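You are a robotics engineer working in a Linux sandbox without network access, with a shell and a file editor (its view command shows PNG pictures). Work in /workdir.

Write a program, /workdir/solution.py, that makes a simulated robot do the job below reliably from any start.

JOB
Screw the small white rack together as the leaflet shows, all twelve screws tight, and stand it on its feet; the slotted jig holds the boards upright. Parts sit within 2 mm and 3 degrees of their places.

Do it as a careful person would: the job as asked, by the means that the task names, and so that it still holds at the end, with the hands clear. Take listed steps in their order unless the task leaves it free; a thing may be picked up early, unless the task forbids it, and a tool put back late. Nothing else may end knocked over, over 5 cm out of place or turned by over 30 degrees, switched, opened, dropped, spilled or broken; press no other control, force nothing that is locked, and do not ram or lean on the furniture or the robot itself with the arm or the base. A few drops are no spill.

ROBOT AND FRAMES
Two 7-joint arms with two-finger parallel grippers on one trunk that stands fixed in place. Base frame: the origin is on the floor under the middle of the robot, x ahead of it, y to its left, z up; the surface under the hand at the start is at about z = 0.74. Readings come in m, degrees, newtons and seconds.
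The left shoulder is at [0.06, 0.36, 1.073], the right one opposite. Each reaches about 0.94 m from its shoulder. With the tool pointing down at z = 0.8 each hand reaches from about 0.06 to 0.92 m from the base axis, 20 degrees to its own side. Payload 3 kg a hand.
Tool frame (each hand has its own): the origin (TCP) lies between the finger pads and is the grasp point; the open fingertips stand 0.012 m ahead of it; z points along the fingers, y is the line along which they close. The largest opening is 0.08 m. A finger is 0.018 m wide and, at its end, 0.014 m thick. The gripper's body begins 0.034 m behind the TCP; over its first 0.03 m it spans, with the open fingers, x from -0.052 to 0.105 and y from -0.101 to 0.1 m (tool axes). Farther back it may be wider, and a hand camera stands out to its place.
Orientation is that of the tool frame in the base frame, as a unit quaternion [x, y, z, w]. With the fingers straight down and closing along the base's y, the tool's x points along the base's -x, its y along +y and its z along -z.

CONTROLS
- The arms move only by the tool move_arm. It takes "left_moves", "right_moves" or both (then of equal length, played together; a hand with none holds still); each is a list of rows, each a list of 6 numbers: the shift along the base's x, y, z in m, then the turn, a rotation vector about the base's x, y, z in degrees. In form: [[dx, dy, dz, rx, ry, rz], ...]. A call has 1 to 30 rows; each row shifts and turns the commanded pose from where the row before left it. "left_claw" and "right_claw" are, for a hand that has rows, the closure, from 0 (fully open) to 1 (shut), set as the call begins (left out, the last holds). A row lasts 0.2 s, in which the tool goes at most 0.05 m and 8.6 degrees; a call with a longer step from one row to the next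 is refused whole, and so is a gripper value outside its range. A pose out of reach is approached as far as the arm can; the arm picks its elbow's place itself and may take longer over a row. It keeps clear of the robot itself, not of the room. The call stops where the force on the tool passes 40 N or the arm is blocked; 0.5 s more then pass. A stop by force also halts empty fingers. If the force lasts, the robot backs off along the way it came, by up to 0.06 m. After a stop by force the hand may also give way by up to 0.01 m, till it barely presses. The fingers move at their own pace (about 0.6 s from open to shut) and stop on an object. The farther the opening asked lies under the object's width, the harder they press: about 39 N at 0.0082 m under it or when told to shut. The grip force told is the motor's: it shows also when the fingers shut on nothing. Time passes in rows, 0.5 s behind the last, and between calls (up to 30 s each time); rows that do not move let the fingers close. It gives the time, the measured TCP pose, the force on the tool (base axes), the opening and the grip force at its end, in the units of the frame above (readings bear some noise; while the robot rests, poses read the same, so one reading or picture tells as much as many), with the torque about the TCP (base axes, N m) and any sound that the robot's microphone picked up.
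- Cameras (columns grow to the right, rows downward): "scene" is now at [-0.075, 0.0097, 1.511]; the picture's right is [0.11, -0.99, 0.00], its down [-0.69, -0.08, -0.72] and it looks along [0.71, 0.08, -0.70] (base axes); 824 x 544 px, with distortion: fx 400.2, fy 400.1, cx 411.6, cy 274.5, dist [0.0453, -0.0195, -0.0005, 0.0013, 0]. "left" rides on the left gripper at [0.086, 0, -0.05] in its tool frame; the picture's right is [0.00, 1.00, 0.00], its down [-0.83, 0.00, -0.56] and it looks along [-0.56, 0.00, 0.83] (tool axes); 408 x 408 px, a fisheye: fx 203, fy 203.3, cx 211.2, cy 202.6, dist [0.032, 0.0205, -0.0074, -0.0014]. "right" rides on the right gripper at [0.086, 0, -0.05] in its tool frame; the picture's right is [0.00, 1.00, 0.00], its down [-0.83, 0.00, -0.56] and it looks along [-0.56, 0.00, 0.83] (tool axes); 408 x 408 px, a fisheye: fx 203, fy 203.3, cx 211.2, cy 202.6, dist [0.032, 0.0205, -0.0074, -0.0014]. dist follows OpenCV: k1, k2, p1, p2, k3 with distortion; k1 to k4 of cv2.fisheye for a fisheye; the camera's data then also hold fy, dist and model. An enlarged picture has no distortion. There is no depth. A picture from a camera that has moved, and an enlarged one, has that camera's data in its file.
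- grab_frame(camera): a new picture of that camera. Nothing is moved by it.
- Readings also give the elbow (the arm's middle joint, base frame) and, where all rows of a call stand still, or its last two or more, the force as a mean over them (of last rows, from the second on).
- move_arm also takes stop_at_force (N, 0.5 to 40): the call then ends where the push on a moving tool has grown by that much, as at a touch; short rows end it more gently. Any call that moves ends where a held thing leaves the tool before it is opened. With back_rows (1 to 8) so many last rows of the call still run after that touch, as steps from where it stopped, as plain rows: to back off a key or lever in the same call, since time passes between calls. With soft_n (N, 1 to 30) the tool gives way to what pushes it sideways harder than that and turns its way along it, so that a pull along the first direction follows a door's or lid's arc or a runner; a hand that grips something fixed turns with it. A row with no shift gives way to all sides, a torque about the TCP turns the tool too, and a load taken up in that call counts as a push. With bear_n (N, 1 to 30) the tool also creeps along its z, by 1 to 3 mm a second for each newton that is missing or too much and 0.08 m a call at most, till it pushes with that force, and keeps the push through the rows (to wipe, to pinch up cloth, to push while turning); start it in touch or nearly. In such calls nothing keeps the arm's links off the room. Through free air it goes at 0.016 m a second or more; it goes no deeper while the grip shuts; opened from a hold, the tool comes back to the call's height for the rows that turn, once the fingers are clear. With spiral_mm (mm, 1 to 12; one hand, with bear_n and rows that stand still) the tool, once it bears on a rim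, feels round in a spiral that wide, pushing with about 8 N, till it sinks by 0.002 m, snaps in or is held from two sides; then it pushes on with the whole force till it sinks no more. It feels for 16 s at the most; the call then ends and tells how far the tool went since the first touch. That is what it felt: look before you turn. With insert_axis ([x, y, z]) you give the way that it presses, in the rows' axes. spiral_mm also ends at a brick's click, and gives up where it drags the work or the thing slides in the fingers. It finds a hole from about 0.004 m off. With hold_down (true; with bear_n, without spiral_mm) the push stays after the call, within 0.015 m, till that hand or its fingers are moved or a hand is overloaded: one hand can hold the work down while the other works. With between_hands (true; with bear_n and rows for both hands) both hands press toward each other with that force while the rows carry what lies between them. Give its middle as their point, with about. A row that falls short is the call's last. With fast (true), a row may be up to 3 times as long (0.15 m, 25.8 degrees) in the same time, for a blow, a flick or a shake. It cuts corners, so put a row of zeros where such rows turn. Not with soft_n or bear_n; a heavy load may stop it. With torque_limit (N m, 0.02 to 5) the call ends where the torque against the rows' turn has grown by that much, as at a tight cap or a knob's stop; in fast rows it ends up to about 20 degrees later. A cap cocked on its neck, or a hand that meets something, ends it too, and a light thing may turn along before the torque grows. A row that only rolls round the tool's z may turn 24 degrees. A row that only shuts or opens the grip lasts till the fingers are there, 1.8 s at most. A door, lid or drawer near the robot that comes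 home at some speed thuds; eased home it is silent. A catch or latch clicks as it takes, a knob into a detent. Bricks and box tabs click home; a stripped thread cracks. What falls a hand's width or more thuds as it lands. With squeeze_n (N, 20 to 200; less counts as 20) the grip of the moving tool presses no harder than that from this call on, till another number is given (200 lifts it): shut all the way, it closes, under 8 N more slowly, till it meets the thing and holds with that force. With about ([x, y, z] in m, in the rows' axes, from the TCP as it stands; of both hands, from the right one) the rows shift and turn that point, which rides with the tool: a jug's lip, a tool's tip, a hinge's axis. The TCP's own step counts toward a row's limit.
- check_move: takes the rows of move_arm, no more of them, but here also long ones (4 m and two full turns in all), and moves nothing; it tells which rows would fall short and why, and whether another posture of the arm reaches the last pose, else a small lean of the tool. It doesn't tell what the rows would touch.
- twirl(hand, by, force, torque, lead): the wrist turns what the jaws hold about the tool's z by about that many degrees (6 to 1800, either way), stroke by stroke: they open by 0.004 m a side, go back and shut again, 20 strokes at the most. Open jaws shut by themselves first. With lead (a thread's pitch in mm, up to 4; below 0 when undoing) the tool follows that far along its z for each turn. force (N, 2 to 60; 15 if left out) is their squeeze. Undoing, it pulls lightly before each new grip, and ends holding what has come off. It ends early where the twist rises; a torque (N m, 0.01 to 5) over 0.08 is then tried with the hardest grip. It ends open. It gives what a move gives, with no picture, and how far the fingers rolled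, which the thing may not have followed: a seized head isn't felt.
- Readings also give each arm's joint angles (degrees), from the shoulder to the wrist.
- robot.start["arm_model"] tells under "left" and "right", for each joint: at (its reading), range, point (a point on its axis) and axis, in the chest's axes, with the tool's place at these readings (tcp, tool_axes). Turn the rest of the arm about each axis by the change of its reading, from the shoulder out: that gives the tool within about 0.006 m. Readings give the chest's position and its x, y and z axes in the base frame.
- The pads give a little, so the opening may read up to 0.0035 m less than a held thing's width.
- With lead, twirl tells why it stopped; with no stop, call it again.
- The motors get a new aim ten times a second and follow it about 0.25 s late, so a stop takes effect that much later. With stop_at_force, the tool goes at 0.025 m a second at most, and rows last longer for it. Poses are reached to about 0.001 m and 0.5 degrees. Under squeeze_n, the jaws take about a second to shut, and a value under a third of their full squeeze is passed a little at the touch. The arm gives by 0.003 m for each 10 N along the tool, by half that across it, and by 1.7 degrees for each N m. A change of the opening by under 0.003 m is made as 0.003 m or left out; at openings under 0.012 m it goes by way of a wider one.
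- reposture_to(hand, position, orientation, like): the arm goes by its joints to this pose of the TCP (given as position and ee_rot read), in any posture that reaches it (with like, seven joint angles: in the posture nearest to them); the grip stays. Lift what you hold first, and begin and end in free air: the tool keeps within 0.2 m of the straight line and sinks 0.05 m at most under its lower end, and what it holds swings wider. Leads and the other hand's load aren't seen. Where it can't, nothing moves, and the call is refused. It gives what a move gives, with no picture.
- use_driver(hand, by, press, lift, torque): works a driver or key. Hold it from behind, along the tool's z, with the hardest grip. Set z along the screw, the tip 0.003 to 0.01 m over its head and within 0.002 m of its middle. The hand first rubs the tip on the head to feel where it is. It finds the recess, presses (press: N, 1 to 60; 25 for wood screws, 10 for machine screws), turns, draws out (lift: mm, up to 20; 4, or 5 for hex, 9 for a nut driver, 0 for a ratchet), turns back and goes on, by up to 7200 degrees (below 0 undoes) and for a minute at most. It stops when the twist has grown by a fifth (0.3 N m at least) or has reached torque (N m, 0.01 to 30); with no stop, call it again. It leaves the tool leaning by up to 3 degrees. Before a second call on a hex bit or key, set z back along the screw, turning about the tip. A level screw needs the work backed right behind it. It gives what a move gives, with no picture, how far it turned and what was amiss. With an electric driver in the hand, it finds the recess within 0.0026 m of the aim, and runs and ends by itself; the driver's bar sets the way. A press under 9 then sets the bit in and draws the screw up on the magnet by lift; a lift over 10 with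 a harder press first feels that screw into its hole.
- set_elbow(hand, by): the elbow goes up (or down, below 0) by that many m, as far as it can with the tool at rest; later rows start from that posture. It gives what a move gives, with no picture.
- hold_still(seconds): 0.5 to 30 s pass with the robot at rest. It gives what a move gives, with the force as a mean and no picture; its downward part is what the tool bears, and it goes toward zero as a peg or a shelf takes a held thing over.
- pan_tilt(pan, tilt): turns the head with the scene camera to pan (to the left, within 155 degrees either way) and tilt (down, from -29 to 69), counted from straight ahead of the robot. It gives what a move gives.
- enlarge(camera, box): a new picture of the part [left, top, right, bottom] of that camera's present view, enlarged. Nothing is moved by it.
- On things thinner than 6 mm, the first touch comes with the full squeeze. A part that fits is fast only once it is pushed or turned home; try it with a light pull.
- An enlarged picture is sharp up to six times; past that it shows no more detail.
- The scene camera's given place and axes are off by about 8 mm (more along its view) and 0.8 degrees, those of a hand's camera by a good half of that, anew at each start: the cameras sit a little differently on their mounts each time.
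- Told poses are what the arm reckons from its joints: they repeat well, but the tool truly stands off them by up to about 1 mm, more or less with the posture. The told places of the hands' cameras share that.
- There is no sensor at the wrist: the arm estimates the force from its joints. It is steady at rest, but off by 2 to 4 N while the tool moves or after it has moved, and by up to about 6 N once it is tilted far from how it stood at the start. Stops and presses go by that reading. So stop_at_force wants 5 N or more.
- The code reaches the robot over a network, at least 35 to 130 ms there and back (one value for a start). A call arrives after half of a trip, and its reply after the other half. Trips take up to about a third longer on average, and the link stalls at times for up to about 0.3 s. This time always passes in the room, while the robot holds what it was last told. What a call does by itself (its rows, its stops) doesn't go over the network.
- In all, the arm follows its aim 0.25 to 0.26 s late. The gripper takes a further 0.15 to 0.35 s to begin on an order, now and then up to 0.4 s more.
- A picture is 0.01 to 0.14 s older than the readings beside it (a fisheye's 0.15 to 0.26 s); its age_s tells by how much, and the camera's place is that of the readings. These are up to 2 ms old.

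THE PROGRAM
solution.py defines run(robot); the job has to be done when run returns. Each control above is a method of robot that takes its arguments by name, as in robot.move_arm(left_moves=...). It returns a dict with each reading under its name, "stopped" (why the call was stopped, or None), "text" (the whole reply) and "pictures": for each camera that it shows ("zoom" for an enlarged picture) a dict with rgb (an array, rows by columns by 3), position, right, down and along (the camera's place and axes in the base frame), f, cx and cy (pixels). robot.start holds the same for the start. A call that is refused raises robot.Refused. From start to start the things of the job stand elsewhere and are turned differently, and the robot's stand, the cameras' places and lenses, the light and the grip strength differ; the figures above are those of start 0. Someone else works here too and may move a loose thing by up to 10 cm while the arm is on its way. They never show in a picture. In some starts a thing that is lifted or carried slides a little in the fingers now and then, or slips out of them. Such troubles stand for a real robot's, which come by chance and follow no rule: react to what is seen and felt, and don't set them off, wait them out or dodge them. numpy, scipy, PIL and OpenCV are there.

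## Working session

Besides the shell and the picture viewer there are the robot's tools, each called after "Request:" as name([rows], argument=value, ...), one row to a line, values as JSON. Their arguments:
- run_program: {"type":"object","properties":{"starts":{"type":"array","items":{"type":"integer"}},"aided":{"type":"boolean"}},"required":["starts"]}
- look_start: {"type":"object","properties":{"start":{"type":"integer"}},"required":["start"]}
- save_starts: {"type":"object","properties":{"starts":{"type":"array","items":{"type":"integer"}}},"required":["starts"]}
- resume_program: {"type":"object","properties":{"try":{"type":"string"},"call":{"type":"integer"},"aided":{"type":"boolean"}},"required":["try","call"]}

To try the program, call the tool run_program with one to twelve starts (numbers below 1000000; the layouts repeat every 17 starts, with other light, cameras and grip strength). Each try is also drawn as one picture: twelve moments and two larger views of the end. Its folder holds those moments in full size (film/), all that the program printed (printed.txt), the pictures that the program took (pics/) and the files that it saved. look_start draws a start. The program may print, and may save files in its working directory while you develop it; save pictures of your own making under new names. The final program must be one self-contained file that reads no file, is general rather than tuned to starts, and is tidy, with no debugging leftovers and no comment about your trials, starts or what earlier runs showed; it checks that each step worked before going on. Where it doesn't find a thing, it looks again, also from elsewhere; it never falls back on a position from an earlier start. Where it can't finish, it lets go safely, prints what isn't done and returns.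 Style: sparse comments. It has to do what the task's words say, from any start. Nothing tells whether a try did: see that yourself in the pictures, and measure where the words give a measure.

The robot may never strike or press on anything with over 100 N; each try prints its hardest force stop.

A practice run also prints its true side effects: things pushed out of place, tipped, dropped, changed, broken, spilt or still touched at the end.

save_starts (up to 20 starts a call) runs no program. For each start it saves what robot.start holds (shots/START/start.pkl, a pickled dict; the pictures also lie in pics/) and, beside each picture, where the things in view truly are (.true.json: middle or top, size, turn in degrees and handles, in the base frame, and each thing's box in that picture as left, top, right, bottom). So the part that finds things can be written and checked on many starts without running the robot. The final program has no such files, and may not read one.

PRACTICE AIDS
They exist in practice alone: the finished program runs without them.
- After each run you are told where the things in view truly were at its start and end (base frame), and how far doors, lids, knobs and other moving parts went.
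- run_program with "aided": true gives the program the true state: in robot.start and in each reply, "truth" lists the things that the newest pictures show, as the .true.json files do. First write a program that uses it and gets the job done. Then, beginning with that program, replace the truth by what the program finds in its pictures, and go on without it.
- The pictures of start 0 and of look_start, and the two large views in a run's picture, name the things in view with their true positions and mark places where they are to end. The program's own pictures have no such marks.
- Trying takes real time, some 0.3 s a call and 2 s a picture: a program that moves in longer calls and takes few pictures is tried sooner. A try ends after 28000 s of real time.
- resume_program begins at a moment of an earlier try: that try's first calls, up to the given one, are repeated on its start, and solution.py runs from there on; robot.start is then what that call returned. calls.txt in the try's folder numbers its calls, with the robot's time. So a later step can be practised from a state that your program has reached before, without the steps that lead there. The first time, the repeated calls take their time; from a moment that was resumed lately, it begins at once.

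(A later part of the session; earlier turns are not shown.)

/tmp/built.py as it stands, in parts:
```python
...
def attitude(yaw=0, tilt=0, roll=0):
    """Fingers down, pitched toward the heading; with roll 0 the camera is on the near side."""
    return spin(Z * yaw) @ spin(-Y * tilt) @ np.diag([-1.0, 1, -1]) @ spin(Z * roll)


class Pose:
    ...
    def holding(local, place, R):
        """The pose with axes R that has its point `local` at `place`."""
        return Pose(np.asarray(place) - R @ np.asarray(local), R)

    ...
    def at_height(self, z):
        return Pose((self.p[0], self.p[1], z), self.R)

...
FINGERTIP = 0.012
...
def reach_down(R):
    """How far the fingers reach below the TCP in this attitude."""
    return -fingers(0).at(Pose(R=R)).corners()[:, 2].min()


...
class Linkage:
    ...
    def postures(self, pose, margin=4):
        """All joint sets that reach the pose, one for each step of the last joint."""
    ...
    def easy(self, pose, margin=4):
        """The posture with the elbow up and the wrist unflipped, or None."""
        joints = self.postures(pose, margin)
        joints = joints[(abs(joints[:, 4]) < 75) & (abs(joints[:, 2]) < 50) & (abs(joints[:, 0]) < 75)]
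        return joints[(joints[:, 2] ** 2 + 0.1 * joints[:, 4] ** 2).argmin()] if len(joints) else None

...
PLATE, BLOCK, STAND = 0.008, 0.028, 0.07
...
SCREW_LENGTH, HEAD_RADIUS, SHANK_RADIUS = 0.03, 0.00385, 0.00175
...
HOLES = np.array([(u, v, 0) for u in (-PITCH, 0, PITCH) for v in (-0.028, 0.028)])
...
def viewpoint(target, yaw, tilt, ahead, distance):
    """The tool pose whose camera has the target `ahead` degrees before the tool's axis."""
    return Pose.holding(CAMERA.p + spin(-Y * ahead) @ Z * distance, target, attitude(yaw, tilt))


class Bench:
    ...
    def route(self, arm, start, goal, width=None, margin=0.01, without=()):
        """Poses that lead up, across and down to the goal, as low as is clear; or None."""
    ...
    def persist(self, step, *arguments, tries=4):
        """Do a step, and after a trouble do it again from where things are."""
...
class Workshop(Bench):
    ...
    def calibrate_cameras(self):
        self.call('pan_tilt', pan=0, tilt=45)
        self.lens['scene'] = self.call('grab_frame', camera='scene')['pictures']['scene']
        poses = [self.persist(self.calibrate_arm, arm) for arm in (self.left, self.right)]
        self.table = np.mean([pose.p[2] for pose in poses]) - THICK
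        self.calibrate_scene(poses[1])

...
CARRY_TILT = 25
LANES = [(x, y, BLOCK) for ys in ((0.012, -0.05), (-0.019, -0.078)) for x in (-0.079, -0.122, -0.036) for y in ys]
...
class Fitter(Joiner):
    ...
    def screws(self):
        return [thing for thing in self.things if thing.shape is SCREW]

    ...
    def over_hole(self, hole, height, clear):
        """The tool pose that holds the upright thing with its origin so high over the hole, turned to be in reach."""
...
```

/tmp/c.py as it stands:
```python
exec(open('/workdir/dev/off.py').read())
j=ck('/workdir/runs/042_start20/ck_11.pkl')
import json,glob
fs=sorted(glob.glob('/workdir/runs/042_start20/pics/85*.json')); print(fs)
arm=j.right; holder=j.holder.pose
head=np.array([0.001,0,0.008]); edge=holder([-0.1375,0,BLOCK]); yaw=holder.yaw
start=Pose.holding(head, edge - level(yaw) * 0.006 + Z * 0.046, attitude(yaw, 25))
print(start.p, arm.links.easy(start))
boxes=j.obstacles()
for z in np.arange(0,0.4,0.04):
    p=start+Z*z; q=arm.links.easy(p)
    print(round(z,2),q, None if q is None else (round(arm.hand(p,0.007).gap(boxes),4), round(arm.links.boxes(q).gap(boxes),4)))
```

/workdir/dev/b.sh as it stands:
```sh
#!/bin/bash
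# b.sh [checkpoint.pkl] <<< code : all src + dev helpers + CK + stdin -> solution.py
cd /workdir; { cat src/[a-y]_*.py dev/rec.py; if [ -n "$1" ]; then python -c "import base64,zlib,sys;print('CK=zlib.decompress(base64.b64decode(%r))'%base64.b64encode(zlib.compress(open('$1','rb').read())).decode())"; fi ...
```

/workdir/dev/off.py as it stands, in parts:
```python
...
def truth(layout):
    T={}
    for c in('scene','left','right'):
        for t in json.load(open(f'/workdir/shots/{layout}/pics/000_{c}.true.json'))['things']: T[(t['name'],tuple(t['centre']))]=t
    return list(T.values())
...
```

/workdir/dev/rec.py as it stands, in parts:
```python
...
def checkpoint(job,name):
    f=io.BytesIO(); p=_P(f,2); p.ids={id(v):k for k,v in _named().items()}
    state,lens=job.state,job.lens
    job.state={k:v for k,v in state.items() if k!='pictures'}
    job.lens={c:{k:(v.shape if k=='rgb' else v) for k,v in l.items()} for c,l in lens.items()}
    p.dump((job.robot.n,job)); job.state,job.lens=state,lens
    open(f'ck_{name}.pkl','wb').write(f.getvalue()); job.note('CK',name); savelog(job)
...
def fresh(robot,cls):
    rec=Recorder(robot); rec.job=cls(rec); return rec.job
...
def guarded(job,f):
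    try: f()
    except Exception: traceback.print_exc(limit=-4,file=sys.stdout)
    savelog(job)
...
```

```bash
cd /workdir; cat >> /tmp/c.py <<'EOF'
print(j.state.keys())
def setarm(arm,pose,q):
    j.state[f'{arm.side}_position']=list(pose.p-arm.offset); j.state[f'{arm.side}_ee_rot']=list(Rotation.from_matrix(pose.R).as_quat()); j.state[f'{arm.side}_joint angles']=list(q); arm.aim=pose
setarm(arm,start,arm.links.easy(start)); j.state['right_grip_width']=0.0068
L=j.left; point=j.frame.pose(HOLES[5]*X)
idx=sorted(range(6), key=lambda k: j.frame.pose(HOLES[k]) @ [0.3, 1, 0]); point=j.frame.pose(HOLES[idx[0]]*X)
pose=viewpoint(point,-80,35,35,0.34); setarm(L,pose,L.links.easy(pose))
arm.held=j.screws[0]; arm.grip=Pose(head, attitude(0, CARRY_TILT).T)
hole=j.frame.pose(HOLES[idx[0]]); goal=j.over_hole(hole, SCREW_LENGTH + 0.02, 0.033); print('goal',goal.p,arm.links.easy(goal))
w=j.route(arm,start,goal,0.0068,0.005); print(w and [p.p for p in w])
arm.held=None
R=attitude(0,-25); place=holder(LANES[0]); g=Pose.holding(Z*FINGERTIP,place,R).at_height(j.table+BLOCK+reach_down(R)+0.041)
w=j.route(arm,start,g,0.0068,0.005); print(w and [p.p for p in w])
ps=arm.links.postures(start,1); print(len(ps)); print(ps[::len(ps)//25].round(0))
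EOF
python /tmp/c.py | tail -32
```

```text
0.36 [  1.7883 -20.1921  -0.1685 132.0595  -1.4283  43.157    3.    ] (np.float64(0.228), np.float64(0.3161))
dict_keys(['stopped', 'text', 't', 'left_position', 'left_ee_rot', 'left_ft_force', 'left_mean force', 'left_wrist_torque', 'left_grip_width', 'left_finger_force', 'left_joint angles', 'left_elbow', 'right_position', 'right_ee_rot', 'right_ft_force', 'right_mean force', 'right_wrist_torque', 'right_grip_width', 'right_finger_force', 'right_joint angles', 'right_elbow', "left joints allow a turn about the tool's z of", 'chest position', 'chest axes', 'head pan, tilt', 'stops so far'])
goal [ 0.5839 -0.1341  0.9961] [ 23.2176   1.9313  -0.5576 136.7372 -19.7942  18.0275  32.    ]
[array([ 0.5825, -0.3472,  0.9804]), array([ 0.5839, -0.1341,  0.9961])]
[array([ 0.6546, -0.3358,  0.8241])]
478
[[ -36.   39.   51.  132.   78.  -31.  -82.]
 [ -15.   28.   28.  136.   68.  -17.  -63.]
 [  -8.   25.   19.  141.   51.  -15.  -44.]
 [  -3.   24.   11.  144.   31.  -14.  -25.]
 [   2.   23.    2.  146.   10.  -14.   -6.]
 [   8.   23.   -8.  145.  -11.  -14.   13.]
 [  13.   24.  -17.  144.  -32.  -14.   32.]
 [  17.   26.  -25.  140.  -52.  -15.   51.]
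 [  24.   29.  -34.  136.  -70.  -18.   70.]
 [ 144.  -39. -129.  132.   78.  -31.  -82.]
 [-162.  -26.  154.  140.  -53.  -15.   52.]
 [-155.  -29.  145.  136.  -70.  -18.   71.]
 [   5.   28.   -9.  117. -154.  -10. -206.]
 [   3.   28.    3.  117.  155.  -10. -150.]
 [   4.   28.    6.  120.  138.  -10. -131.]
 [   6.   27.    6.  124.  121.   -9. -112.]
 [  17.   26.   -4.  129.  106.   -4.  -93.]
 [  65.   39.  -53.  134.  104.   20.  -74.]
 [  90.   88.  -77.  138.  119.   64.  -55.]
 [ -78.   61.   70.  136. -110.   43.   70.]
 [ -28.   26.   19.  131. -102.    3.   89.]
 [  -1.   26.   -8.  126. -113.   -7.  108.]
 [-121.  -36.  133.  133.  103.   16.  -76.]
 [ -92.  -83.  104.  138.  117.   60.  -57.]
 [ 100.  -66. -108.  137. -112.   48.   68.]
 [ 145.  -27. -154.  132. -102.    6.   87.]]
```

```bash
cd /workdir; cat > /tmp/t.py <<'EOF'
exec(open('/workdir/dev/off.py').read())
for l in range(17):
    T=truth(l); h=[t for t in T if t['name']=='screw holder'][0]
    S=[t for t in T if 'black screw' in t['name']]
    print(l,h['centre'],h['yaw'],len(S))
    if l==0: print(S[:2], [t['name'] for t in T])
EOF
python /tmp/t.py; ls runs; grep -h "screws 12" runs/*/notes.txt | cut -c1-900 | sed 's/np.float64//g; s/[()]//g' | head -12
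```

```text
0 [0.73, -0.2, 0.775] -90.0 0
[] ['small ladder frame', 'small shelf board', 'small shelf board', 'small shelf board', 'small ladder frame', 'electric cross screwdriver', 'cross screwdriver', 'way bar (green end pushed in: it drives in; red: o', 'screw holder', 'electric cross screwdriver shaft', 'shelf board insert', 'slotted jig']
002_start0
003_start0
004_start0
005_start0
006_start16
006_start3
006_start6
006_start7
007_start0
007_start15
008_start0
009_start0
010_start0
011_start0
012_start17
012_start18
012_start19
012_start20
012_start21
012_start22
012_start23
012_start24
012_start25
013_start18
014_start18
015_start18
016_start18
017_start18
018_start18
019_start18
020_start18
021_start18
022_start17
022_start20
022_start23
022_start24
022_start25
022_start28
023_start18
024_start18
025_start18
026_start18
027_start18
028_start18
029_start18
030_start18
031_start18
032_start18
033_start18
034_start17
034_start20
034_start24
035_start20
036_start20
037_start18
038_start18
039_start18
040_start18
041_start18
042_start18
042_start20
042_start24
042_start27
 104.9 #97 screws 12 [-0.115, -0.128, 0.005, 129, -0.06, -0.12, 0.005, 162, -0.112, 0.105, 0.005, 120, -0.007, 0.128, 0.005, -128, 0.041, -0.11, 0.005, 87, 0.094, 0.123, 0.005, -85, 0.027, 0.093, 0.01, -115, -0.008, -0.13, 0.005, 64, 0.049, 0.025, 0.013, 164, 0.008, 0.057, 0.013, -74, 0.044, 0.015, 0.013, -104, 0.0, -0.052, 0.013, 32]
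 291.8 #207 screws 12 [-0.114, -0.132, 0.005, 129, -0.032, -0.004, 0.033, -11, -0.079, -0.001, 0.033, -9, -0.032, 0.042, 0.033, -26, -0.076, -0.047, 0.033, -2, -0.027, -0.05, 0.033, -12, -0.125, -0.049, 0.033, 3, 0.044, 0.015, 0.013, -110, 0.042, -0.11, 0.005, 83, -0.059, -0.123, 0.005, 165, -0.007, -0.133, 0.005, 64, 0.0, 0.043, 0.013, -28]
 338.1 #244 screws 12 [-0.125, -0.047, 0.033, -1, -0.079, -0.001, 0.033, -8, -0.031, 0.041, 0.033, -25, -0.078, 0.046, 0.033, 0, -0.027, -0.049, 0.033, -11, -0.029, -0.004, 0.033, -10, -0.074, -0.047, 0.033, -3, -0.007, -0.133, 0.005, 65, 0.031, 0.006, 0.013, -100, 0.043, -0.11, 0.005, 84, -0.06, -0.125, 0.005, 159, -0.115, -0.133, 0.005, 125]
 376.1 #268 screws 12 [-0.114, -0.132, 0.005, 129, -0.125, -0.047, 0.033, -2, -0.075, -0.047, 0.033, -2, -0.078, 0.046, 0.033, -1, 0.042, -0.11, 0.005, 85, -0.079, -0.001, 0.033, -7, -0.029, -0.004, 0.033, -11, -0.027, -0.05, 0.033, -12, -0.03, 0.041, 0.033, -26, -0.059, -0.124, 0.005, 161, -0.007, -0.133, 0.005, 65, 0.02, -0.0, 0.013, -111]
 251.2 #212 screws 12 [0.044, -0.129, 0.004, 119, -0.005, -0.128, 0.004, 74, -0.105, -0.126, 0.004, 59, -0.09, 0.106, 0.004, 64, 0.014, 0.108, 0.004, -30, 0.065, 0.116, 0.004, -128, -0.044, 0.12, 0.004, -44, 0.037, -0.054, 0.012, -68, 0.025, -0.028, 0.012, -53, 0.004, 0.089, 0.012, 110, 0.005, 0.013, 0.012, 40, 0.001, 0.006, 0.012, -50]
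 110.4 #101 screws 12 [0.014, 0.108, 0.005, -31, 0.065, 0.117, 0.005, -128, -0.044, 0.12, 0.005, -44, 0.037, -0.054, 0.013, -69, 0.025, -0.027, 0.013, -53, -0.005, -0.127, 0.005, 73, 0.044, -0.129, 0.005, 119, 0.005, 0.013, 0.013, 40, -0.105, -0.125, 0.005, 57, 0.005, 0.089, 0.013, 111, -0.09, 0.106, 0.005, 64, 0.001, 0.006, 0.013, -50]
 187.7 #154 screws 12 [0.043, -0.129, 0.004, 119, -0.005, -0.127, 0.004, 74, -0.091, 0.107, 0.004, 63, 0.037, -0.054, 0.012, -69, 0.024, -0.027, 0.012, -53, -0.078, -0.049, 0.032, -11, -0.079, 0.011, 0.032, 1, -0.105, -0.125, 0.004, 58, 0.001, 0.006, 0.012, -50, 0.006, 0.013, 0.012, 41, 0.014, 0.109, 0.004, -31, 0.014, 0.09, 0.013, 123]
 221.1 #178 screws 12 [0.044, -0.129, 0.004, 121, -0.005, -0.128, 0.004, 75, -0.078, -0.049, 0.032, -11, -0.079, 0.011, 0.032, 1, 0.025, -0.028, 0.012, -53, -0.105, -0.125, 0.004, 58, 0.037, -0.054, 0.012, -68, -0.09, 0.106, 0.004, 64, 0.005, 0.013, 0.012, 40, 0.023, 0.093, 0.004, 140, 0.015, 0.109, 0.004, -33, 0.041, -0.07, 0.012, 93]
 250.8 #201 screws 12 [0.043, -0.129, 0.004, 119, -0.005, -0.127, 0.004, 75, -0.105, -0.125, 0.004, 59, -0.09, 0.106, 0.004, 64, 0.037, -0.054, 0.012, -69, -0.078, -0.049, 0.032, -11, -0.079, 0.011, 0.032, 1, 0.025, -0.028, 0.012, -53, 0.005, 0.013, 0.012, 40, 0.042, -0.07, 0.012, 98, 0.0, 0.006, 0.012, -50, 0.019, 0.104, 0.004, 17]
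 303.9 #239 screws 12 [-0.005, -0.128, 0.004, 74, -0.105, -0.125, 0.004, 58, 0.037, -0.054, 0.012, -68, 0.025, -0.028, 0.012, -53, -0.078, -0.049, 0.032, -12, -0.123, 0.012, 0.032, -5, -0.079, 0.011, 0.032, 1, 0.043, -0.129, 0.004, 119, 0.001, 0.006, 0.012, -50, 0.006, 0.013, 0.012, 41, 0.035, 0.096, 0.004, 13, 0.028, 0.092, 0.004, 133]
 338.5 #263 screws 12 [0.044, -0.129, 0.005, 120, -0.004, -0.128, 0.005, 76, -0.105, -0.125, 0.005, 60, -0.078, -0.049, 0.033, -11, -0.123, 0.011, 0.033, -4, -0.079, 0.011, 0.033, 2, 0.025, -0.028, 0.013, -53, 0.037, -0.055, 0.013, -68, 0.005, 0.013, 0.013, 40, 0.049, 0.094, 0.005, 0, 0.03, 0.092, 0.005, 124, 0.018, -0.014, 0.008, 130]
 364.6 #283 screws 12 [-0.105, -0.125, 0.005, 58, 0.025, -0.028, 0.013, -53, -0.123, 0.01, 0.03, -3, 0.037, -0.054, 0.013, -69, 0.043, -0.129, 0.005, 119, -0.078, -0.049, 0.033, -10, -0.005, -0.127, 0.005, 73, -0.079, 0.011, 0.033, 3, 0.049, 0.094, 0.005, 0, 0.005, 0.013, 0.013, 40, 0.0, 0.006, 0.013, -50, 0.03, 0.092, 0.005, 125]Traceback (most recent call last):
  File "/tmp/t.py", line 3, in <module>
    T=truth(l); h=[t for t in T if t['name']=='screw holder'][0]
                  ~~~~~~~~~~~~~~~~~~~~~~~~~~~~~~~~~~~~~~~~~~~^^^
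IndexError: list index out of range
```

```bash
cd /workdir; dev/b.sh <<'EOF'
def run(robot):
    j=fresh(robot,Builder)
    def go():
        j.calibrate_cameras(); j.persist(j.take_stock); checkpoint(j,2)
        j.robot.tag='scan'; j.persist(j.scan_holder); checkpoint(j,'scan')
    guarded(j,go)
EOF
```

```text
(no output)
```

Request:
run_program(starts=[34,35,36,37,38,39,40,41,42,43,44,45], aided=true)

```text
start 34: the program ran to its end; ended at 83 s after 75 calls; force stops 0; side effects: none; picture: runs/043_start34/film.png
truly, at the start (base frame, m): small ladder frame middle [0.645, 0.1, 0.747], turned -90.0 degrees; small shelf board middle [0.732, 0.559, 0.795], turned 3.0 degrees; small shelf board middle [0.735, 0.509, 0.795], turned 3.0 degrees; small shelf board middle [0.738, 0.459, 0.795], turned 3.0 degrees; small ladder frame middle [0.725, 0.346, 0.765], turned 174.0 degrees; black screw middle [0.665, -0.085, 0.743], turned -32.0 degrees; black screw middle [0.711, -0.084, 0.743], turned -89.0 degrees; black screw middle [0.659, -0.268, 0.763], turned -90.0 degrees; black screw middle [0.743, -0.274, 0.751], turned 36.0 degrees; electric cross screwdriver middle [0.822, -0.156, 0.901], turned -90.0 degrees; cross screwdriver middle [0.824, -0.245, 0.843], turned -90.0 degrees; way bar (green end pushed in: it drives in; red: o middle [0.817, -0.156, 0.85], slid to 0.005 (shut -0.005, open 0.005); slotted jig middle [0.81, 0.103, 0.76], turned -85.0 degrees; shelf board insert middle [0.74, 0.434, 0.755], turned -87.0 degrees; screw holder middle [0.73, -0.2, 0.775], turned -90.0 degrees; electric cross screwdriver shaft middle [0.823, -0.155, 0.797], turned to -0.1 degrees (shut 0.0, open 360.0)
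truly, at the end (base frame, m): small ladder frame middle [0.645, 0.1, 0.747], turned -90.0 degrees; small shelf board middle [0.732, 0.559, 0.795], turned 3.0 degrees; small shelf board middle [0.735, 0.509, 0.795], turned 3.0 degrees; small shelf board middle [0.738, 0.459, 0.795], turned 3.0 degrees; small ladder frame middle [0.725, 0.346, 0.765], turned 174.0 degrees; black screw middle [0.666, -0.31, 0.743], turned -44.0 degrees; black screw middle [0.739, -0.224, 0.751], turned 44.0 degrees; black screw middle [0.774, -0.24, 0.751], turned -126.0 degrees; black screw middle [0.774, -0.093, 0.743], turned -80.0 degrees; black screw middle [0.665, -0.085, 0.743], turned -32.0 degrees; black screw middle [0.772, -0.134, 0.751], turned 16.0 degrees; black screw middle [0.711, -0.084, 0.743], turned -89.0 degrees; black screw middle [0.659, -0.268, 0.763], turned -90.0 degrees; black screw middle [0.75, -0.104, 0.747], turned 134.0 degrees; black screw middle [0.743, -0.274, 0.751], turned 36.0 degrees; black screw middle [0.745, -0.19, 0.751], turned 116.0 degrees
truly, parts that move: way bar (green end pushed in: it drives in; red: o slides from -5 (shut) to 5 (open) mm: 5 at the start, 5 to 5 on the way, 5 at the end; electric cross screwdriver shaft turns from 0 (shut) to 360 (open) degrees: -0.1 at the start, -0.1 to -0.1 on the way, -0.1 at the end

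start 35: the program ran to its end; ended at 81 s after 77 calls; force stops 0; side effects: none; picture: runs/043_start35/film.png
truly, at the start (base frame, m): small ladder frame middle [0.645, 0.0, 0.747], turned -90.0 degrees; small shelf board middle [0.75, 0.464, 0.795], turned -4.0 degrees; small shelf board middle [0.746, 0.415, 0.795], turned -4.0 degrees; small shelf board middle [0.743, 0.365, 0.795], turned -4.0 degrees; small ladder frame middle [0.735, 0.258, 0.765], turned -4.0 degrees; electric cross screwdriver middle [0.822, -0.256, 0.901], turned -90.0 degrees; cross screwdriver middle [0.824, -0.345, 0.843], turned -90.0 degrees; way bar (green end pushed in: it drives in; red: o middle [0.817, -0.256, 0.85], slid to 0.005 (shut -0.005, open 0.005); screw holder middle [0.73, -0.3, 0.775], turned -90.0 degrees; slotted jig middle [0.787, 0.015, 0.76], turned -91.0 degrees
truly, at the end (base frame, m): small ladder frame middle [0.646, 0.0, 0.747], turned -90.0 degrees; small shelf board middle [0.75, 0.464, 0.795], turned -4.0 degrees; small shelf board middle [0.746, 0.415, 0.795], turned -4.0 degrees; small shelf board middle [0.743, 0.365, 0.795], turned -4.0 degrees; small ladder frame middle [0.735, 0.258, 0.765], turned -4.0 degrees; black screw middle [0.646, -0.18, 0.743], turned 124.0 degrees; black screw middle [0.73, -0.198, 0.746], turned 111.0 degrees; black screw middle [0.74, -0.306, 0.751], turned -110.0 degrees; black screw middle [0.757, -0.199, 0.743], turned 30.0 degrees; black screw middle [0.773, -0.368, 0.751], turned 7.0 degrees; black screw middle [0.786, -0.195, 0.743], turned -68.0 degrees; black screw middle [0.697, -0.19, 0.743], turned -104.0 degrees; black screw middle [0.766, -0.416, 0.743], turned 179.0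 degrees; black screw middle [0.633, -0.413, 0.743], turned 119.0 degrees; black screw middle [0.747, -0.278, 0.751], turned -20.0 degrees; black screw middle [0.73, -0.414, 0.743], turned 14.0 degrees
truly, parts that move: way bar (green end pushed in: it drives in; red: o slides from -5 (shut) to 5 (open) mm: 5 at the start, 5 to 5 on the way, 5 at the end; electric cross screwdriver shaft turns from 0 (shut) to 360 (open) degrees: -0.1 at the start, -0.1 to -0.1 on the way, -0.1 at the end

start 36: the program ran to its end; ended at 89 s after 75 calls; force stops 0; side effects: none; picture: runs/043_start36/film.png
truly, at the start (base frame, m): small ladder frame middle [0.695, 0.1, 0.747], turned -90.0 degrees; small shelf board middle [0.804, 0.564, 0.795], turned -6.0 degrees; small shelf board middle [0.799, 0.514, 0.795], turned -6.0 degrees; small shelf board middle [0.793, 0.464, 0.795], turned -6.0 degrees; small ladder frame middle [0.782, 0.358, 0.765], turned -6.0 degrees; electric cross screwdriver middle [0.872, -0.156, 0.901], turned -90.0 degrees; screw holder middle [0.78, -0.2, 0.775], turned -90.0 degrees; way bar (green end pushed in: it drives in; red: o middle [0.867, -0.156, 0.85], slid to 0.005 (shut -0.005, open 0.005); shelf board insert middle [0.79, 0.44, 0.755], turned -96.0 degrees; cross screwdriver middle [0.874, -0.245, 0.843], turned -90.0 degrees; electric cross screwdriver shaft middle [0.873, -0.155, 0.797], turned to -0.1 degrees (shut 0.0, open 360.0); slotted jig middle [0.851, 0.105, 0.76], turned -87.0 degrees
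truly, at the end (base frame, m): small ladder frame middle [0.695, 0.1, 0.747], turned -90.0 degrees; small shelf board middle [0.804, 0.564, 0.795], turned -6.0 degrees; small shelf board middle [0.799, 0.514, 0.795], turned -6.0 degrees; small shelf board middle [0.793, 0.464, 0.795], turned -6.0 degrees; small ladder frame middle [0.782, 0.358, 0.765], turned -6.0 degrees; black screw middle [0.75, -0.081, 0.743], turned -129.0 degrees; black screw middle [0.803, -0.101, 0.746], turned 118.0 degrees; black screw middle [0.666, -0.223, 0.763], turned -90.0 degrees; black screw middle [0.796, -0.185, 0.751], turned -124.0 degrees; black screw middle [0.855, -0.084, 0.743], turned -140.0 degrees; black screw middle [0.708, -0.308, 0.743], turned -88.0 degrees; black screw middle [0.706, -0.081, 0.743], turned 112.0 degrees; black screw middle [0.805, -0.156, 0.751], turned 33.0 degrees; black screw middle [0.66, -0.084, 0.743], turned -107.0 degrees; black screw middle [0.805, -0.24, 0.751], turned 28.0 degrees; black screw middle [0.879, -0.088, 0.743], turned 28.0 degrees
truly, parts that move: way bar (green end pushed in: it drives in; red: o slides from -5 (shut) to 5 (open) mm: 5 at the start, 5 to 5 on the way, 5 at the end; electric cross screwdriver shaft turns from 0 (shut) to 360 (open) degrees: -0.1 at the start, -0.1 to -0.1 on the way, -0.1 at the end; desk fan speed dial turns from 0 (shut) to 120 (open) degrees: 0 at the start, 0 to 0 on the way, 0 at the end; top white chest drawer slides from 0 (shut) to 343 (open) mm: 0 at the start, 0 to 0 on the way, 0 at the end

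start 37: the program ran to its end; ended at 81 s after 76 calls; force stops 0; side effects: none; picture: runs/043_start37/film.png
truly, at the start (base frame, m): small ladder frame middle [0.645, -0.05, 0.747], turned -90.0 degrees; small shelf board middle [0.717, 0.403, 0.795], turned 0.0 degrees; small shelf board middle [0.717, 0.353, 0.795], turned 0.0 degrees; small shelf board middle [0.717, 0.303, 0.795], turned 0.0 degrees; small ladder frame middle [0.716, 0.196, 0.765], turned 0.0 degrees; black screw middle [0.61, -0.232, 0.743], turned -180.0 degrees; black screw middle [0.605, -0.467, 0.743], turned -171.0 degrees; black screw middle [0.655, -0.466, 0.743], turned -137.0 degrees; slotted jig middle [0.797, -0.038, 0.76], turned -90.0 degrees; shelf board insert middle [0.717, 0.278, 0.755], turned -90.0 degrees; electric cross screwdriver middle [0.822, -0.306, 0.901], turned -90.0 degrees; way bar (green end pushed in: it drives in; red: o middle [0.817, -0.306, 0.85], slid to 0.005 (shut -0.005, open 0.005); cross screwdriver middle [0.824, -0.395, 0.843], turned -90.0 degrees; screw holder middle [0.73, -0.35, 0.775], turned -90.0 degrees; electric cross screwdriver shaft middle [0.823, -0.305, 0.797], turned to -0.1 degrees (shut 0.0, open 360.0)
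truly, at the end (base frame, m): small ladder frame middle [0.645, -0.05, 0.747], turned -90.0 degrees; small shelf board middle [0.717, 0.403, 0.795], turned 0.0 degrees; small shelf board middle [0.717, 0.353, 0.795], turned 0.0 degrees; small shelf board middle [0.717, 0.303, 0.795], turned 0.0 degrees; small ladder frame middle [0.716, 0.196, 0.765], turned 0.0 degrees; black screw middle [0.61, -0.232, 0.743], turned -180.0 degrees; black screw middle [0.743, -0.395, 0.751], turned -28.0 degrees; black screw middle [0.75, -0.271, 0.75], turned 155.0 degrees; black screw middle [0.605, -0.467, 0.743], turned -171.0 degrees; black screw middle [0.826, -0.242, 0.743], turned -140.0 degrees; black screw middle [0.713, -0.234, 0.743], turned 173.0 degrees; black screw middle [0.655, -0.466, 0.743], turned -137.0 degrees; black screw middle [0.772, -0.446, 0.748], turned -91.0 degrees; black screw middle [0.742, -0.307, 0.751], turned -137.0 degrees; black screw middle [0.728, -0.468, 0.743], turned 7.0 degrees; black screw middle [0.77, -0.349, 0.751], turned -167.0 degrees
truly, parts that move: way bar (green end pushed in: it drives in; red: o slides from -5 (shut) to 5 (open) mm: 5 at the start, 5 to 5 on the way, 5 at the end; electric cross screwdriver shaft turns from 0 (shut) to 360 (open) degrees: -0.1 at the start, -0.1 to -0.1 on the way, -0.1 at the end

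start 38: the program ran to its end; ended at 85 s after 79 calls; force stops 0; side effects: none; picture: runs/043_start38/film.png
truly, at the start (base frame, m): small ladder frame middle [0.695, 0.0, 0.747], turned -90.0 degrees; small shelf board middle [0.802, 0.468, 0.795], turned -3.0 degrees; small shelf board middle [0.799, 0.418, 0.795], turned -3.0 degrees; small shelf board middle [0.796, 0.368, 0.795], turned -3.0 degrees; small ladder frame middle [0.79, 0.261, 0.765], turned -3.0 degrees; black screw middle [0.635, -0.403, 0.743], turned 162.0 degrees; electric cross screwdriver middle [0.872, -0.256, 0.901], turned -90.0 degrees; way bar (green end pushed in: it drives in; red: o middle [0.867, -0.256, 0.85], slid to 0.005 (shut -0.005, open 0.005); cross screwdriver middle [0.874, -0.345, 0.843], turned -90.0 degrees; screw holder middle [0.78, -0.3, 0.775], turned -90.0 degrees; electric cross screwdriver shaft middle [0.873, -0.255, 0.797], turned to -0.1 degrees (shut 0.0, open 360.0); shelf board insert middle [0.795, 0.343, 0.755], turned -93.0 degrees; slotted jig middle [0.843, 0.027, 0.76], turned -89.0 degrees
truly, at the end (base frame, m): small ladder frame middle [0.695, 0.0, 0.747], turned -90.0 degrees; small shelf board middle [0.802, 0.468, 0.795], turned -3.0 degrees; small shelf board middle [0.799, 0.418, 0.795], turned -3.0 degrees; small shelf board middle [0.796, 0.368, 0.795], turned -3.0 degrees; small ladder frame middle [0.79, 0.261, 0.765], turned -3.0 degrees; black screw middle [0.783, -0.41, 0.743], turned -76.0 degrees; black screw middle [0.817, -0.374, 0.751], turned 47.0 degrees; black screw middle [0.821, -0.315, 0.751], turned -53.0 degrees; black screw middle [0.635, -0.403, 0.743], turned 162.0 degrees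; black screw middle [0.791, -0.295, 0.751], turned -154.0 degrees; black screw middle [0.742, -0.418, 0.743], turned -144.0 degrees; black screw middle [0.829, -0.404, 0.743], turned -112.0 degrees; black screw middle [0.674, -0.187, 0.743], turned 173.0 degrees; black screw middle [0.797, -0.243, 0.751], turned -8.0 degrees; black screw middle [0.806, -0.343, 0.751], turned -16.0 degrees; black screw middle [0.73, -0.188, 0.743], turned -42.0 degrees
truly, parts that move: way bar (green end pushed in: it drives in; red: o slides from -5 (shut) to 5 (open) mm: 5 at the start, 5 to 5 on the way, 5 at the end; electric cross screwdriver shaft turns from 0 (shut) to 360 (open) degrees: -0.1 at the start, -0.1 to -0.1 on the way, -0.1 at the end

start 39: the program ran to its end; ended at 84 s after 75 calls; force stops 0; side effects: none; picture: runs/043_start39/film.png
truly, at the start (base frame, m): small ladder frame middle [0.695, 0.05, 0.747], turned -90.0 degrees; small shelf board middle [0.782, 0.514, 0.795], turned -2.0 degrees; small shelf board middle [0.78, 0.464, 0.795], turned -2.0 degrees; small shelf board middle [0.778, 0.414, 0.795], turned -2.0 degrees; small ladder frame middle [0.774, 0.307, 0.765], turned -2.0 degrees; screw holder middle [0.78, -0.25, 0.775], turned -90.0 degrees; electric cross screwdriver middle [0.872, -0.206, 0.901], turned -90.0 degrees; cross screwdriver middle [0.874, -0.295, 0.843], turned -90.0 degrees; slotted jig middle [0.853, 0.042, 0.76], turned -85.0 degrees; shelf board insert middle [0.777, 0.389, 0.755], turned -92.0 degrees
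truly, at the end (base frame, m): small ladder frame middle [0.696, 0.05, 0.747], turned -90.0 degrees; small shelf board middle [0.782, 0.514, 0.795], turned -2.0 degrees; small shelf board middle [0.78, 0.464, 0.795], turned -2.0 degrees; small shelf board middle [0.778, 0.414, 0.795], turned -2.0 degrees; small ladder frame middle [0.774, 0.307, 0.765], turned -2.0 degrees; black screw middle [0.789, -0.175, 0.751], turned 165.0 degrees; black screw middle [0.782, -0.366, 0.743], turned -18.0 degrees; black screw middle [0.665, -0.132, 0.743], turned -178.0 degrees; black screw middle [0.823, -0.205, 0.751], turned 144.0 degrees; black screw middle [0.685, -0.359, 0.743], turned -149.0 degrees; black screw middle [0.747, -0.37, 0.743], turned -28.0 degrees; black screw middle [0.799, -0.242, 0.751], turned 15.0 degrees; black screw middle [0.787, -0.13, 0.743], turned -171.0 degrees; black screw middle [0.692, -0.134, 0.743], turned -97.0 degrees; black screw middle [0.835, -0.15, 0.743], turned 112.0 degrees; black screw middle [0.813, -0.267, 0.751], turned -54.0 degrees
truly, parts that move: desk fan speed dial turns from 0 (shut) to 120 (open) degrees: 0 at the start, 0 to 0 on the way, 0 at the end; way bar (green end pushed in: it drives in; red: o slides from -5 (shut) to 5 (open) mm: 5 at the start, 5 to 5 on the way, 5 at the end; electric cross screwdriver shaft turns from 0 (shut) to 360 (open) degrees: -0.1 at the start, -0.1 to -0.1 on the way, -0.1 at the end

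start 40: the program ran to its end; ended at 86 s after 76 calls; force stops 0; side effects: none; picture: runs/043_start40/film.png
truly, at the start (base frame, m): small ladder frame middle [0.672, 0.048, 0.747], turned -90.0 degrees; small shelf board middle [0.767, 0.519, 0.795], turned 4.0 degrees; small shelf board middle [0.771, 0.47, 0.795], turned 4.0 degrees; small shelf board middle [0.774, 0.42, 0.795], turned 4.0 degrees; small ladder frame middle [0.781, 0.313, 0.765], turned 4.0 degrees; black screw middle [0.627, -0.35, 0.743], turned 177.0 degrees; black screw middle [0.704, -0.143, 0.743], turned -97.0 degrees; black screw middle [0.67, -0.146, 0.743], turned -65.0 degrees; slotted jig middle [0.851, 0.052, 0.76], turned -86.0 degrees; electric cross screwdriver middle [0.872, -0.206, 0.901], turned -90.0 degrees; shelf board insert middle [0.775, 0.395, 0.755], turned -86.0 degrees; way bar (green end pushed in: it drives in; red: o middle [0.867, -0.206, 0.85], slid to 0.005 (shut -0.005, open 0.005); electric cross screwdriver shaft middle [0.873, -0.205, 0.797], turned to -0.1 degrees (shut 0.0, open 360.0); screw holder middle [0.78, -0.25, 0.775], turned -90.0 degrees
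truly, at the end (base frame, m): small ladder frame middle [0.647, 0.065, 0.747], turned -90.0 degrees; small shelf board middle [0.767, 0.519, 0.795], turned 4.0 degrees; small shelf board middle [0.771, 0.47, 0.795], turned 4.0 degrees; small shelf board middle [0.774, 0.42, 0.795], turned 4.0 degrees; small ladder frame middle [0.781, 0.313, 0.765], turned 4.0 degrees; black screw middle [0.807, -0.178, 0.751], turned 28.0 degrees; black screw middle [0.627, -0.35, 0.743], turned 177.0 degrees; black screw middle [0.704, -0.143, 0.743], turned -97.0 degrees; black screw middle [0.738, -0.146, 0.743], turned -163.0 degrees; black screw middle [0.806, -0.311, 0.751], turned -161.0 degrees; black screw middle [0.811, -0.214, 0.751], turned -123.0 degrees; black screw middle [0.811, -0.258, 0.751], turned -98.0 degrees; black screw middle [0.709, -0.317, 0.763], turned -90.0 degrees; black screw middle [0.755, -0.182, 0.763], turned -90.0 degrees; black screw middle [0.67, -0.146, 0.743], turned -65.0 degrees; black screw middle [0.779, -0.364, 0.743], turned -119.0 degrees
truly, parts that move: way bar (green end pushed in: it drives in; red: o slides from -5 (shut) to 5 (open) mm: 5 at the start, 5 to 5 on the way, 5 at the end; electric cross screwdriver shaft turns from 0 (shut) to 360 (open) degrees: -0.1 at the start, -0.1 to -0.1 on the way, -0.1 at the end

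start 41: the program ran to its end; ended at 85 s after 74 calls; force stops 0; side effects: none; picture: runs/043_start41/film.png
truly, at the start (base frame, m): small ladder frame middle [0.722, 0.014, 0.747], turned 79.0 degrees; small shelf board middle [0.842, 0.465, 0.795], turned -2.0 degrees; small shelf board middle [0.84, 0.415, 0.795], turned -2.0 degrees; small shelf board middle [0.838, 0.365, 0.795], turned -2.0 degrees; small ladder frame middle [0.876, 0.261, 0.765], turned -177.0 degrees; screw holder middle [0.83, -0.3, 0.775], turned -90.0 degrees; electric cross screwdriver middle [0.922, -0.256, 0.901], turned -90.0 degrees; shelf board insert middle [0.838, 0.34, 0.755], turned -92.0 degrees
truly, at the end (base frame, m): small ladder frame middle [0.723, 0.014, 0.747], turned 79.0 degrees; small shelf board middle [0.842, 0.465, 0.795], turned -2.0 degrees; small shelf board middle [0.84, 0.415, 0.795], turned -2.0 degrees; small shelf board middle [0.838, 0.365, 0.795], turned -2.0 degrees; small ladder frame middle [0.876, 0.261, 0.765], turned -177.0 degrees; black screw middle [0.87, -0.181, 0.743], turned -123.0 degrees; black screw middle [0.792, -0.189, 0.743], turned 115.0 degrees; black screw middle [0.857, -0.309, 0.751], turned 114.0 degrees; black screw middle [0.866, -0.236, 0.751], turned 138.0 degrees; black screw middle [0.694, -0.417, 0.743], turned -141.0 degrees; black screw middle [0.75, -0.415, 0.743], turned -117.0 degrees; black screw middle [0.81, -0.422, 0.743], turned -121.0 degrees; black screw middle [0.734, -0.407, 0.743], turned 71.0 degrees; black screw middle [0.737, -0.183, 0.743], turned -94.0 degrees; black screw middle [0.839, -0.378, 0.751], turned -166.0 degrees; black screw middle [0.681, -0.185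, 0.743], turned -136.0 degrees
truly, parts that move: desk fan speed dial turns from 0 (shut) to 120 (open) degrees: 0 at the start, 0 to 0 on the way, 0 at the end; way bar (green end pushed in: it drives in; red: o slides from -5 (shut) to 5 (open) mm: 5 at the start, 5 to 5 on the way, 5 at the end; electric cross screwdriver shaft turns from 0 (shut) to 360 (open) degrees: -0.1 at the start, -0.1 to -0.1 on the way, -0.1 at the end

start 42: the program ran to its end; ended at 86 s after 76 calls; force stops 0; side effects: none; picture: runs/043_start42/film.png
truly, at the start (base frame, m): small ladder frame middle [0.637, -0.01, 0.747], turned 86.0 degrees; small shelf board middle [0.735, 0.438, 0.795], turned -1.0 degrees; small shelf board middle [0.734, 0.388, 0.795], turned -1.0 degrees; small shelf board middle [0.733, 0.338, 0.795], turned -1.0 degrees; small ladder frame middle [0.731, 0.231, 0.765], turned -1.0 degrees; black screw middle [0.557, -0.261, 0.743], turned 163.0 degrees; black screw middle [0.61, -0.189, 0.743], turned 159.0 degrees; black screw middle [0.586, -0.408, 0.743], turned 67.0 degrees; slotted jig middle [0.804, 0.009, 0.76], turned -86.0 degrees; electric cross screwdriver middle [0.822, -0.256, 0.901], turned -90.0 degrees; way bar (green end pushed in: it drives in; red: o middle [0.817, -0.256, 0.85], slid to 0.005 (shut -0.005, open 0.005); shelf board insert middle [0.732, 0.313, 0.755], turned -91.0 degrees; screw holder middle [0.73, -0.3, 0.775], turned -90.0 degrees
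truly, at the end (base frame, m): small ladder frame middle [0.607, -0.012, 0.747], turned 86.0 degrees; small shelf board middle [0.735, 0.438, 0.795], turned -1.0 degrees; small shelf board middle [0.734, 0.388, 0.795], turned -1.0 degrees; small shelf board middle [0.733, 0.338, 0.795], turned -1.0 degrees; small ladder frame middle [0.731, 0.231, 0.765], turned -1.0 degrees; black screw middle [0.753, -0.359, 0.751], turned -15.0 degrees; black screw middle [0.759, -0.212, 0.75], turned 12.0 degrees; black screw middle [0.744, -0.331, 0.751], turned -4.0 degrees; black screw middle [0.72, -0.418, 0.743], turned -45.0 degrees; black screw middle [0.557, -0.261, 0.743], turned 163.0 degrees; black screw middle [0.714, -0.188, 0.743], turned -120.0 degrees; black screw middle [0.634, -0.405, 0.743], turned 176.0 degrees; black screw middle [0.61, -0.189, 0.743], turned 159.0 degrees; black screw middle [0.765, -0.286, 0.751], turned 31.0 degrees; black screw middle [0.668, -0.414, 0.743], turned -26.0 degrees; black screw middle [0.586, -0.408, 0.743], turned 67.0 degrees
truly, parts that move: way bar (green end pushed in: it drives in; red: o slides from -5 (shut) to 5 (open) mm: 5 at the start, 5 to 5 on the way, 5 at the end; electric cross screwdriver shaft turns from 0 (shut) to 360 (open) degrees: -0.1 at the start, -0.1 to -0.1 on the way, -0.1 at the end

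start 43: the program ran to its end; ended at 82 s after 76 calls; force stops 0; side effects: none; picture: runs/043_start43/film.png
truly, at the start (base frame, m): small ladder frame middle [0.664, 0.064, 0.747], turned 93.0 degrees; small shelf board middle [0.79, 0.51, 0.795], turned 0.0 degrees; small shelf board middle [0.79, 0.46, 0.795], turned 0.0 degrees; small shelf board middle [0.79, 0.41, 0.795], turned 0.0 degrees; small ladder frame middle [0.79, 0.303, 0.765], turned 0.0 degrees; black screw middle [0.641, -0.356, 0.743], turned 72.0 degrees; shelf board insert middle [0.79, 0.385, 0.755], turned -90.0 degrees; electric cross screwdriver middle [0.872, -0.206, 0.901], turned -90.0 degrees; way bar (green end pushed in: it drives in; red: o middle [0.867, -0.206, 0.85], slid to 0.005 (shut -0.005, open 0.005); cross screwdriver middle [0.874, -0.295, 0.843], turned -90.0 degrees; screw holder middle [0.78, -0.25, 0.775], turned -90.0 degrees; slotted jig middle [0.858, 0.061, 0.76], turned -95.0 degrees; electric cross screwdriver shaft middle [0.873, -0.205, 0.797], turned to -0.1 degrees (shut 0.0, open 360.0)
truly, at the end (base frame, m): small ladder frame middle [0.665, 0.064, 0.747], turned 93.0 degrees; small shelf board middle [0.79, 0.51, 0.795], turned 0.0 degrees; small shelf board middle [0.79, 0.46, 0.795], turned 0.0 degrees; small shelf board middle [0.79, 0.41, 0.795], turned 0.0 degrees; small ladder frame middle [0.79, 0.303, 0.765], turned 0.0 degrees; black screw middle [0.798, -0.193, 0.751], turned -16.0 degrees; black screw middle [0.742, -0.144, 0.743], turned -177.0 degrees; black screw middle [0.641, -0.356, 0.743], turned 72.0 degrees; black screw middle [0.823, -0.129, 0.743], turned 88.0 degrees; black screw middle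 [0.796, -0.365, 0.743], turned -126.0 degrees; black screw middle [0.709, -0.273, 0.763], turned -92.0 degrees; black screw middle [0.742, -0.367, 0.743], turned -136.0 degrees; black screw middle [0.82, -0.207, 0.751], turned 127.0 degrees; black screw middle [0.817, -0.258, 0.751], turned 32.0 degrees; black screw middle [0.653, -0.364, 0.743], turned 67.0 degrees; black screw middle [0.798, -0.329, 0.751], turned -37.0 degrees
truly, parts that move: way bar (green end pushed in: it drives in; red: o slides from -5 (shut) to 5 (open) mm: 5 at the start, 5 to 5 on the way, 5 at the end; electric cross screwdriver shaft turns from 0 (shut) to 360 (open) degrees: -0.1 at the start, -0.1 to -0.1 on the way, -0.1 at the end

start 44: the program ran to its end; ended at 85 s after 76 calls; force stops 0; side effects: none; picture: runs/043_start44/film.png
truly, at the start (base frame, m): small ladder frame middle [0.645, 0.0, 0.747], turned -90.0 degrees; small shelf board middle [0.712, 0.47, 0.795], turned 0.0 degrees; small shelf board middle [0.712, 0.42, 0.795], turned 0.0 degrees; small shelf board middle [0.712, 0.37, 0.795], turned 0.0 degrees; small ladder frame middle [0.713, 0.263, 0.765], turned 0.0 degrees; electric cross screwdriver middle [0.822, -0.256, 0.901], turned -90.0 degrees; cross screwdriver middle [0.824, -0.345, 0.843], turned -90.0 degrees; screw holder middle [0.73, -0.3, 0.775], turned -90.0 degrees; way bar (green end pushed in: it drives in; red: o middle [0.817, -0.256, 0.85], slid to 0.005 (shut -0.005, open 0.005)
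truly, at the end (base frame, m): small ladder frame middle [0.646, 0.0, 0.747], turned -90.0 degrees; small shelf board middle [0.712, 0.47, 0.795], turned 0.0 degrees; small shelf board middle [0.712, 0.42, 0.795], turned 0.0 degrees; small shelf board middle [0.712, 0.37, 0.795], turned 0.0 degrees; small ladder frame middle [0.713, 0.263, 0.765], turned 0.0 degrees; black screw middle [0.773, -0.194, 0.743], turned 111.0 degrees; black screw middle [0.765, -0.413, 0.743], turned -64.0 degrees; black screw middle [0.621, -0.418, 0.743], turned 112.0 degrees; black screw middle [0.589, -0.195, 0.743], turned -160.0 degrees; black screw middle [0.664, -0.181, 0.743], turned -3.0 degrees; black screw middle [0.623, -0.187, 0.743], turned -175.0 degrees; black screw middle [0.775, -0.229, 0.751], turned -80.0 degrees; black screw middle [0.815, -0.195, 0.743], turned -27.0 degrees; black screw middle [0.771, -0.271, 0.751], turned -152.0 degrees; black screw middle [0.76, -0.301, 0.751], turned 169.0 degrees; black screw middle [0.766, -0.361, 0.751], turned 174.0 degrees
truly, parts that move: way bar (green end pushed in: it drives in; red: o slides from -5 (shut) to 5 (open) mm: 5 at the start, 5 to 5 on the way, 5 at the end; electric cross screwdriver shaft turns from 0 (shut) to 360 (open) degrees: -0.1 at the start, -0.1 to -0.1 on the way, -0.1 at the end

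start 45: the program ran to its end; ended at 84 s after 75 calls; force stops 0; side effects: none; picture: runs/043_start45/film.png
truly, at the start (base frame, m): small ladder frame middle [0.695, 0.0, 0.747], turned -90.0 degrees; small shelf board middle [0.793, 0.453, 0.795], turned -2.0 degrees; small shelf board middle [0.791, 0.403, 0.795], turned -2.0 degrees; small shelf board middle [0.79, 0.353, 0.795], turned -2.0 degrees; small ladder frame middle [0.752, 0.241, 0.764], turned 10.0 degrees; black screw middle [0.67, -0.413, 0.743], turned 107.0 degrees; black screw middle [0.637, -0.194, 0.743], turned -97.0 degrees; electric cross screwdriver middle [0.872, -0.256, 0.901], turned -90.0 degrees; way bar (green end pushed in: it drives in; red: o middle [0.867, -0.256, 0.85], slid to 0.005 (shut -0.005, open 0.005); screw holder middle [0.78, -0.3, 0.775], turned -90.0 degrees; cross screwdriver middle [0.874, -0.345, 0.843], turned -90.0 degrees; electric cross screwdriver shaft middle [0.873, -0.255, 0.797], turned to -0.1 degrees (shut 0.0, open 360.0); shelf board insert middle [0.789, 0.328, 0.755], turned -92.0 degrees; slotted jig middle [0.855, -0.002, 0.76], turned -94.0 degrees
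truly, at the end (base frame, m): small ladder frame middle [0.695, 0.0, 0.747], turned -90.0 degrees; small shelf board middle [0.793, 0.453, 0.795], turned -2.0 degrees; small shelf board middle [0.791, 0.403, 0.795], turned -2.0 degrees; small shelf board middle [0.79, 0.353, 0.795], turned -2.0 degrees; small ladder frame middle [0.752, 0.241, 0.764], turned 10.0 degrees; black screw middle [0.799, -0.367, 0.751], turned -155.0 degrees; black screw middle [0.812, -0.3, 0.751], turned -134.0 degrees; black screw middle [0.67, -0.413, 0.743], turned 107.0 degrees; black screw middle [0.637, -0.194, 0.743], turned -97.0 degrees; black screw middle [0.709, -0.233, 0.763], turned -88.0 degrees; black screw middle [0.766, -0.194, 0.743], turned -110.0 degrees; black screw middle [0.735, -0.416, 0.743], turned 26.0 degrees; black screw middle [0.795, -0.225, 0.751], turned 97.0 degrees; black screw middle [0.824, -0.199, 0.743], turned -90.0 degrees; black screw middle [0.712, -0.185, 0.743], turned -102.0 degrees; black screw middle [0.815, -0.251, 0.751], turned -121.0 degrees
truly, parts that move: way bar (green end pushed in: it drives in; red: o slides from -5 (shut) to 5 (open) mm: 5 at the start, 5 to 5 on the way, 5 at the end; electric cross screwdriver shaft turns from 0 (shut) to 360 (open) degrees: -0.1 at the start, -0.1 to -0.1 on the way, -0.1 at the end
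```

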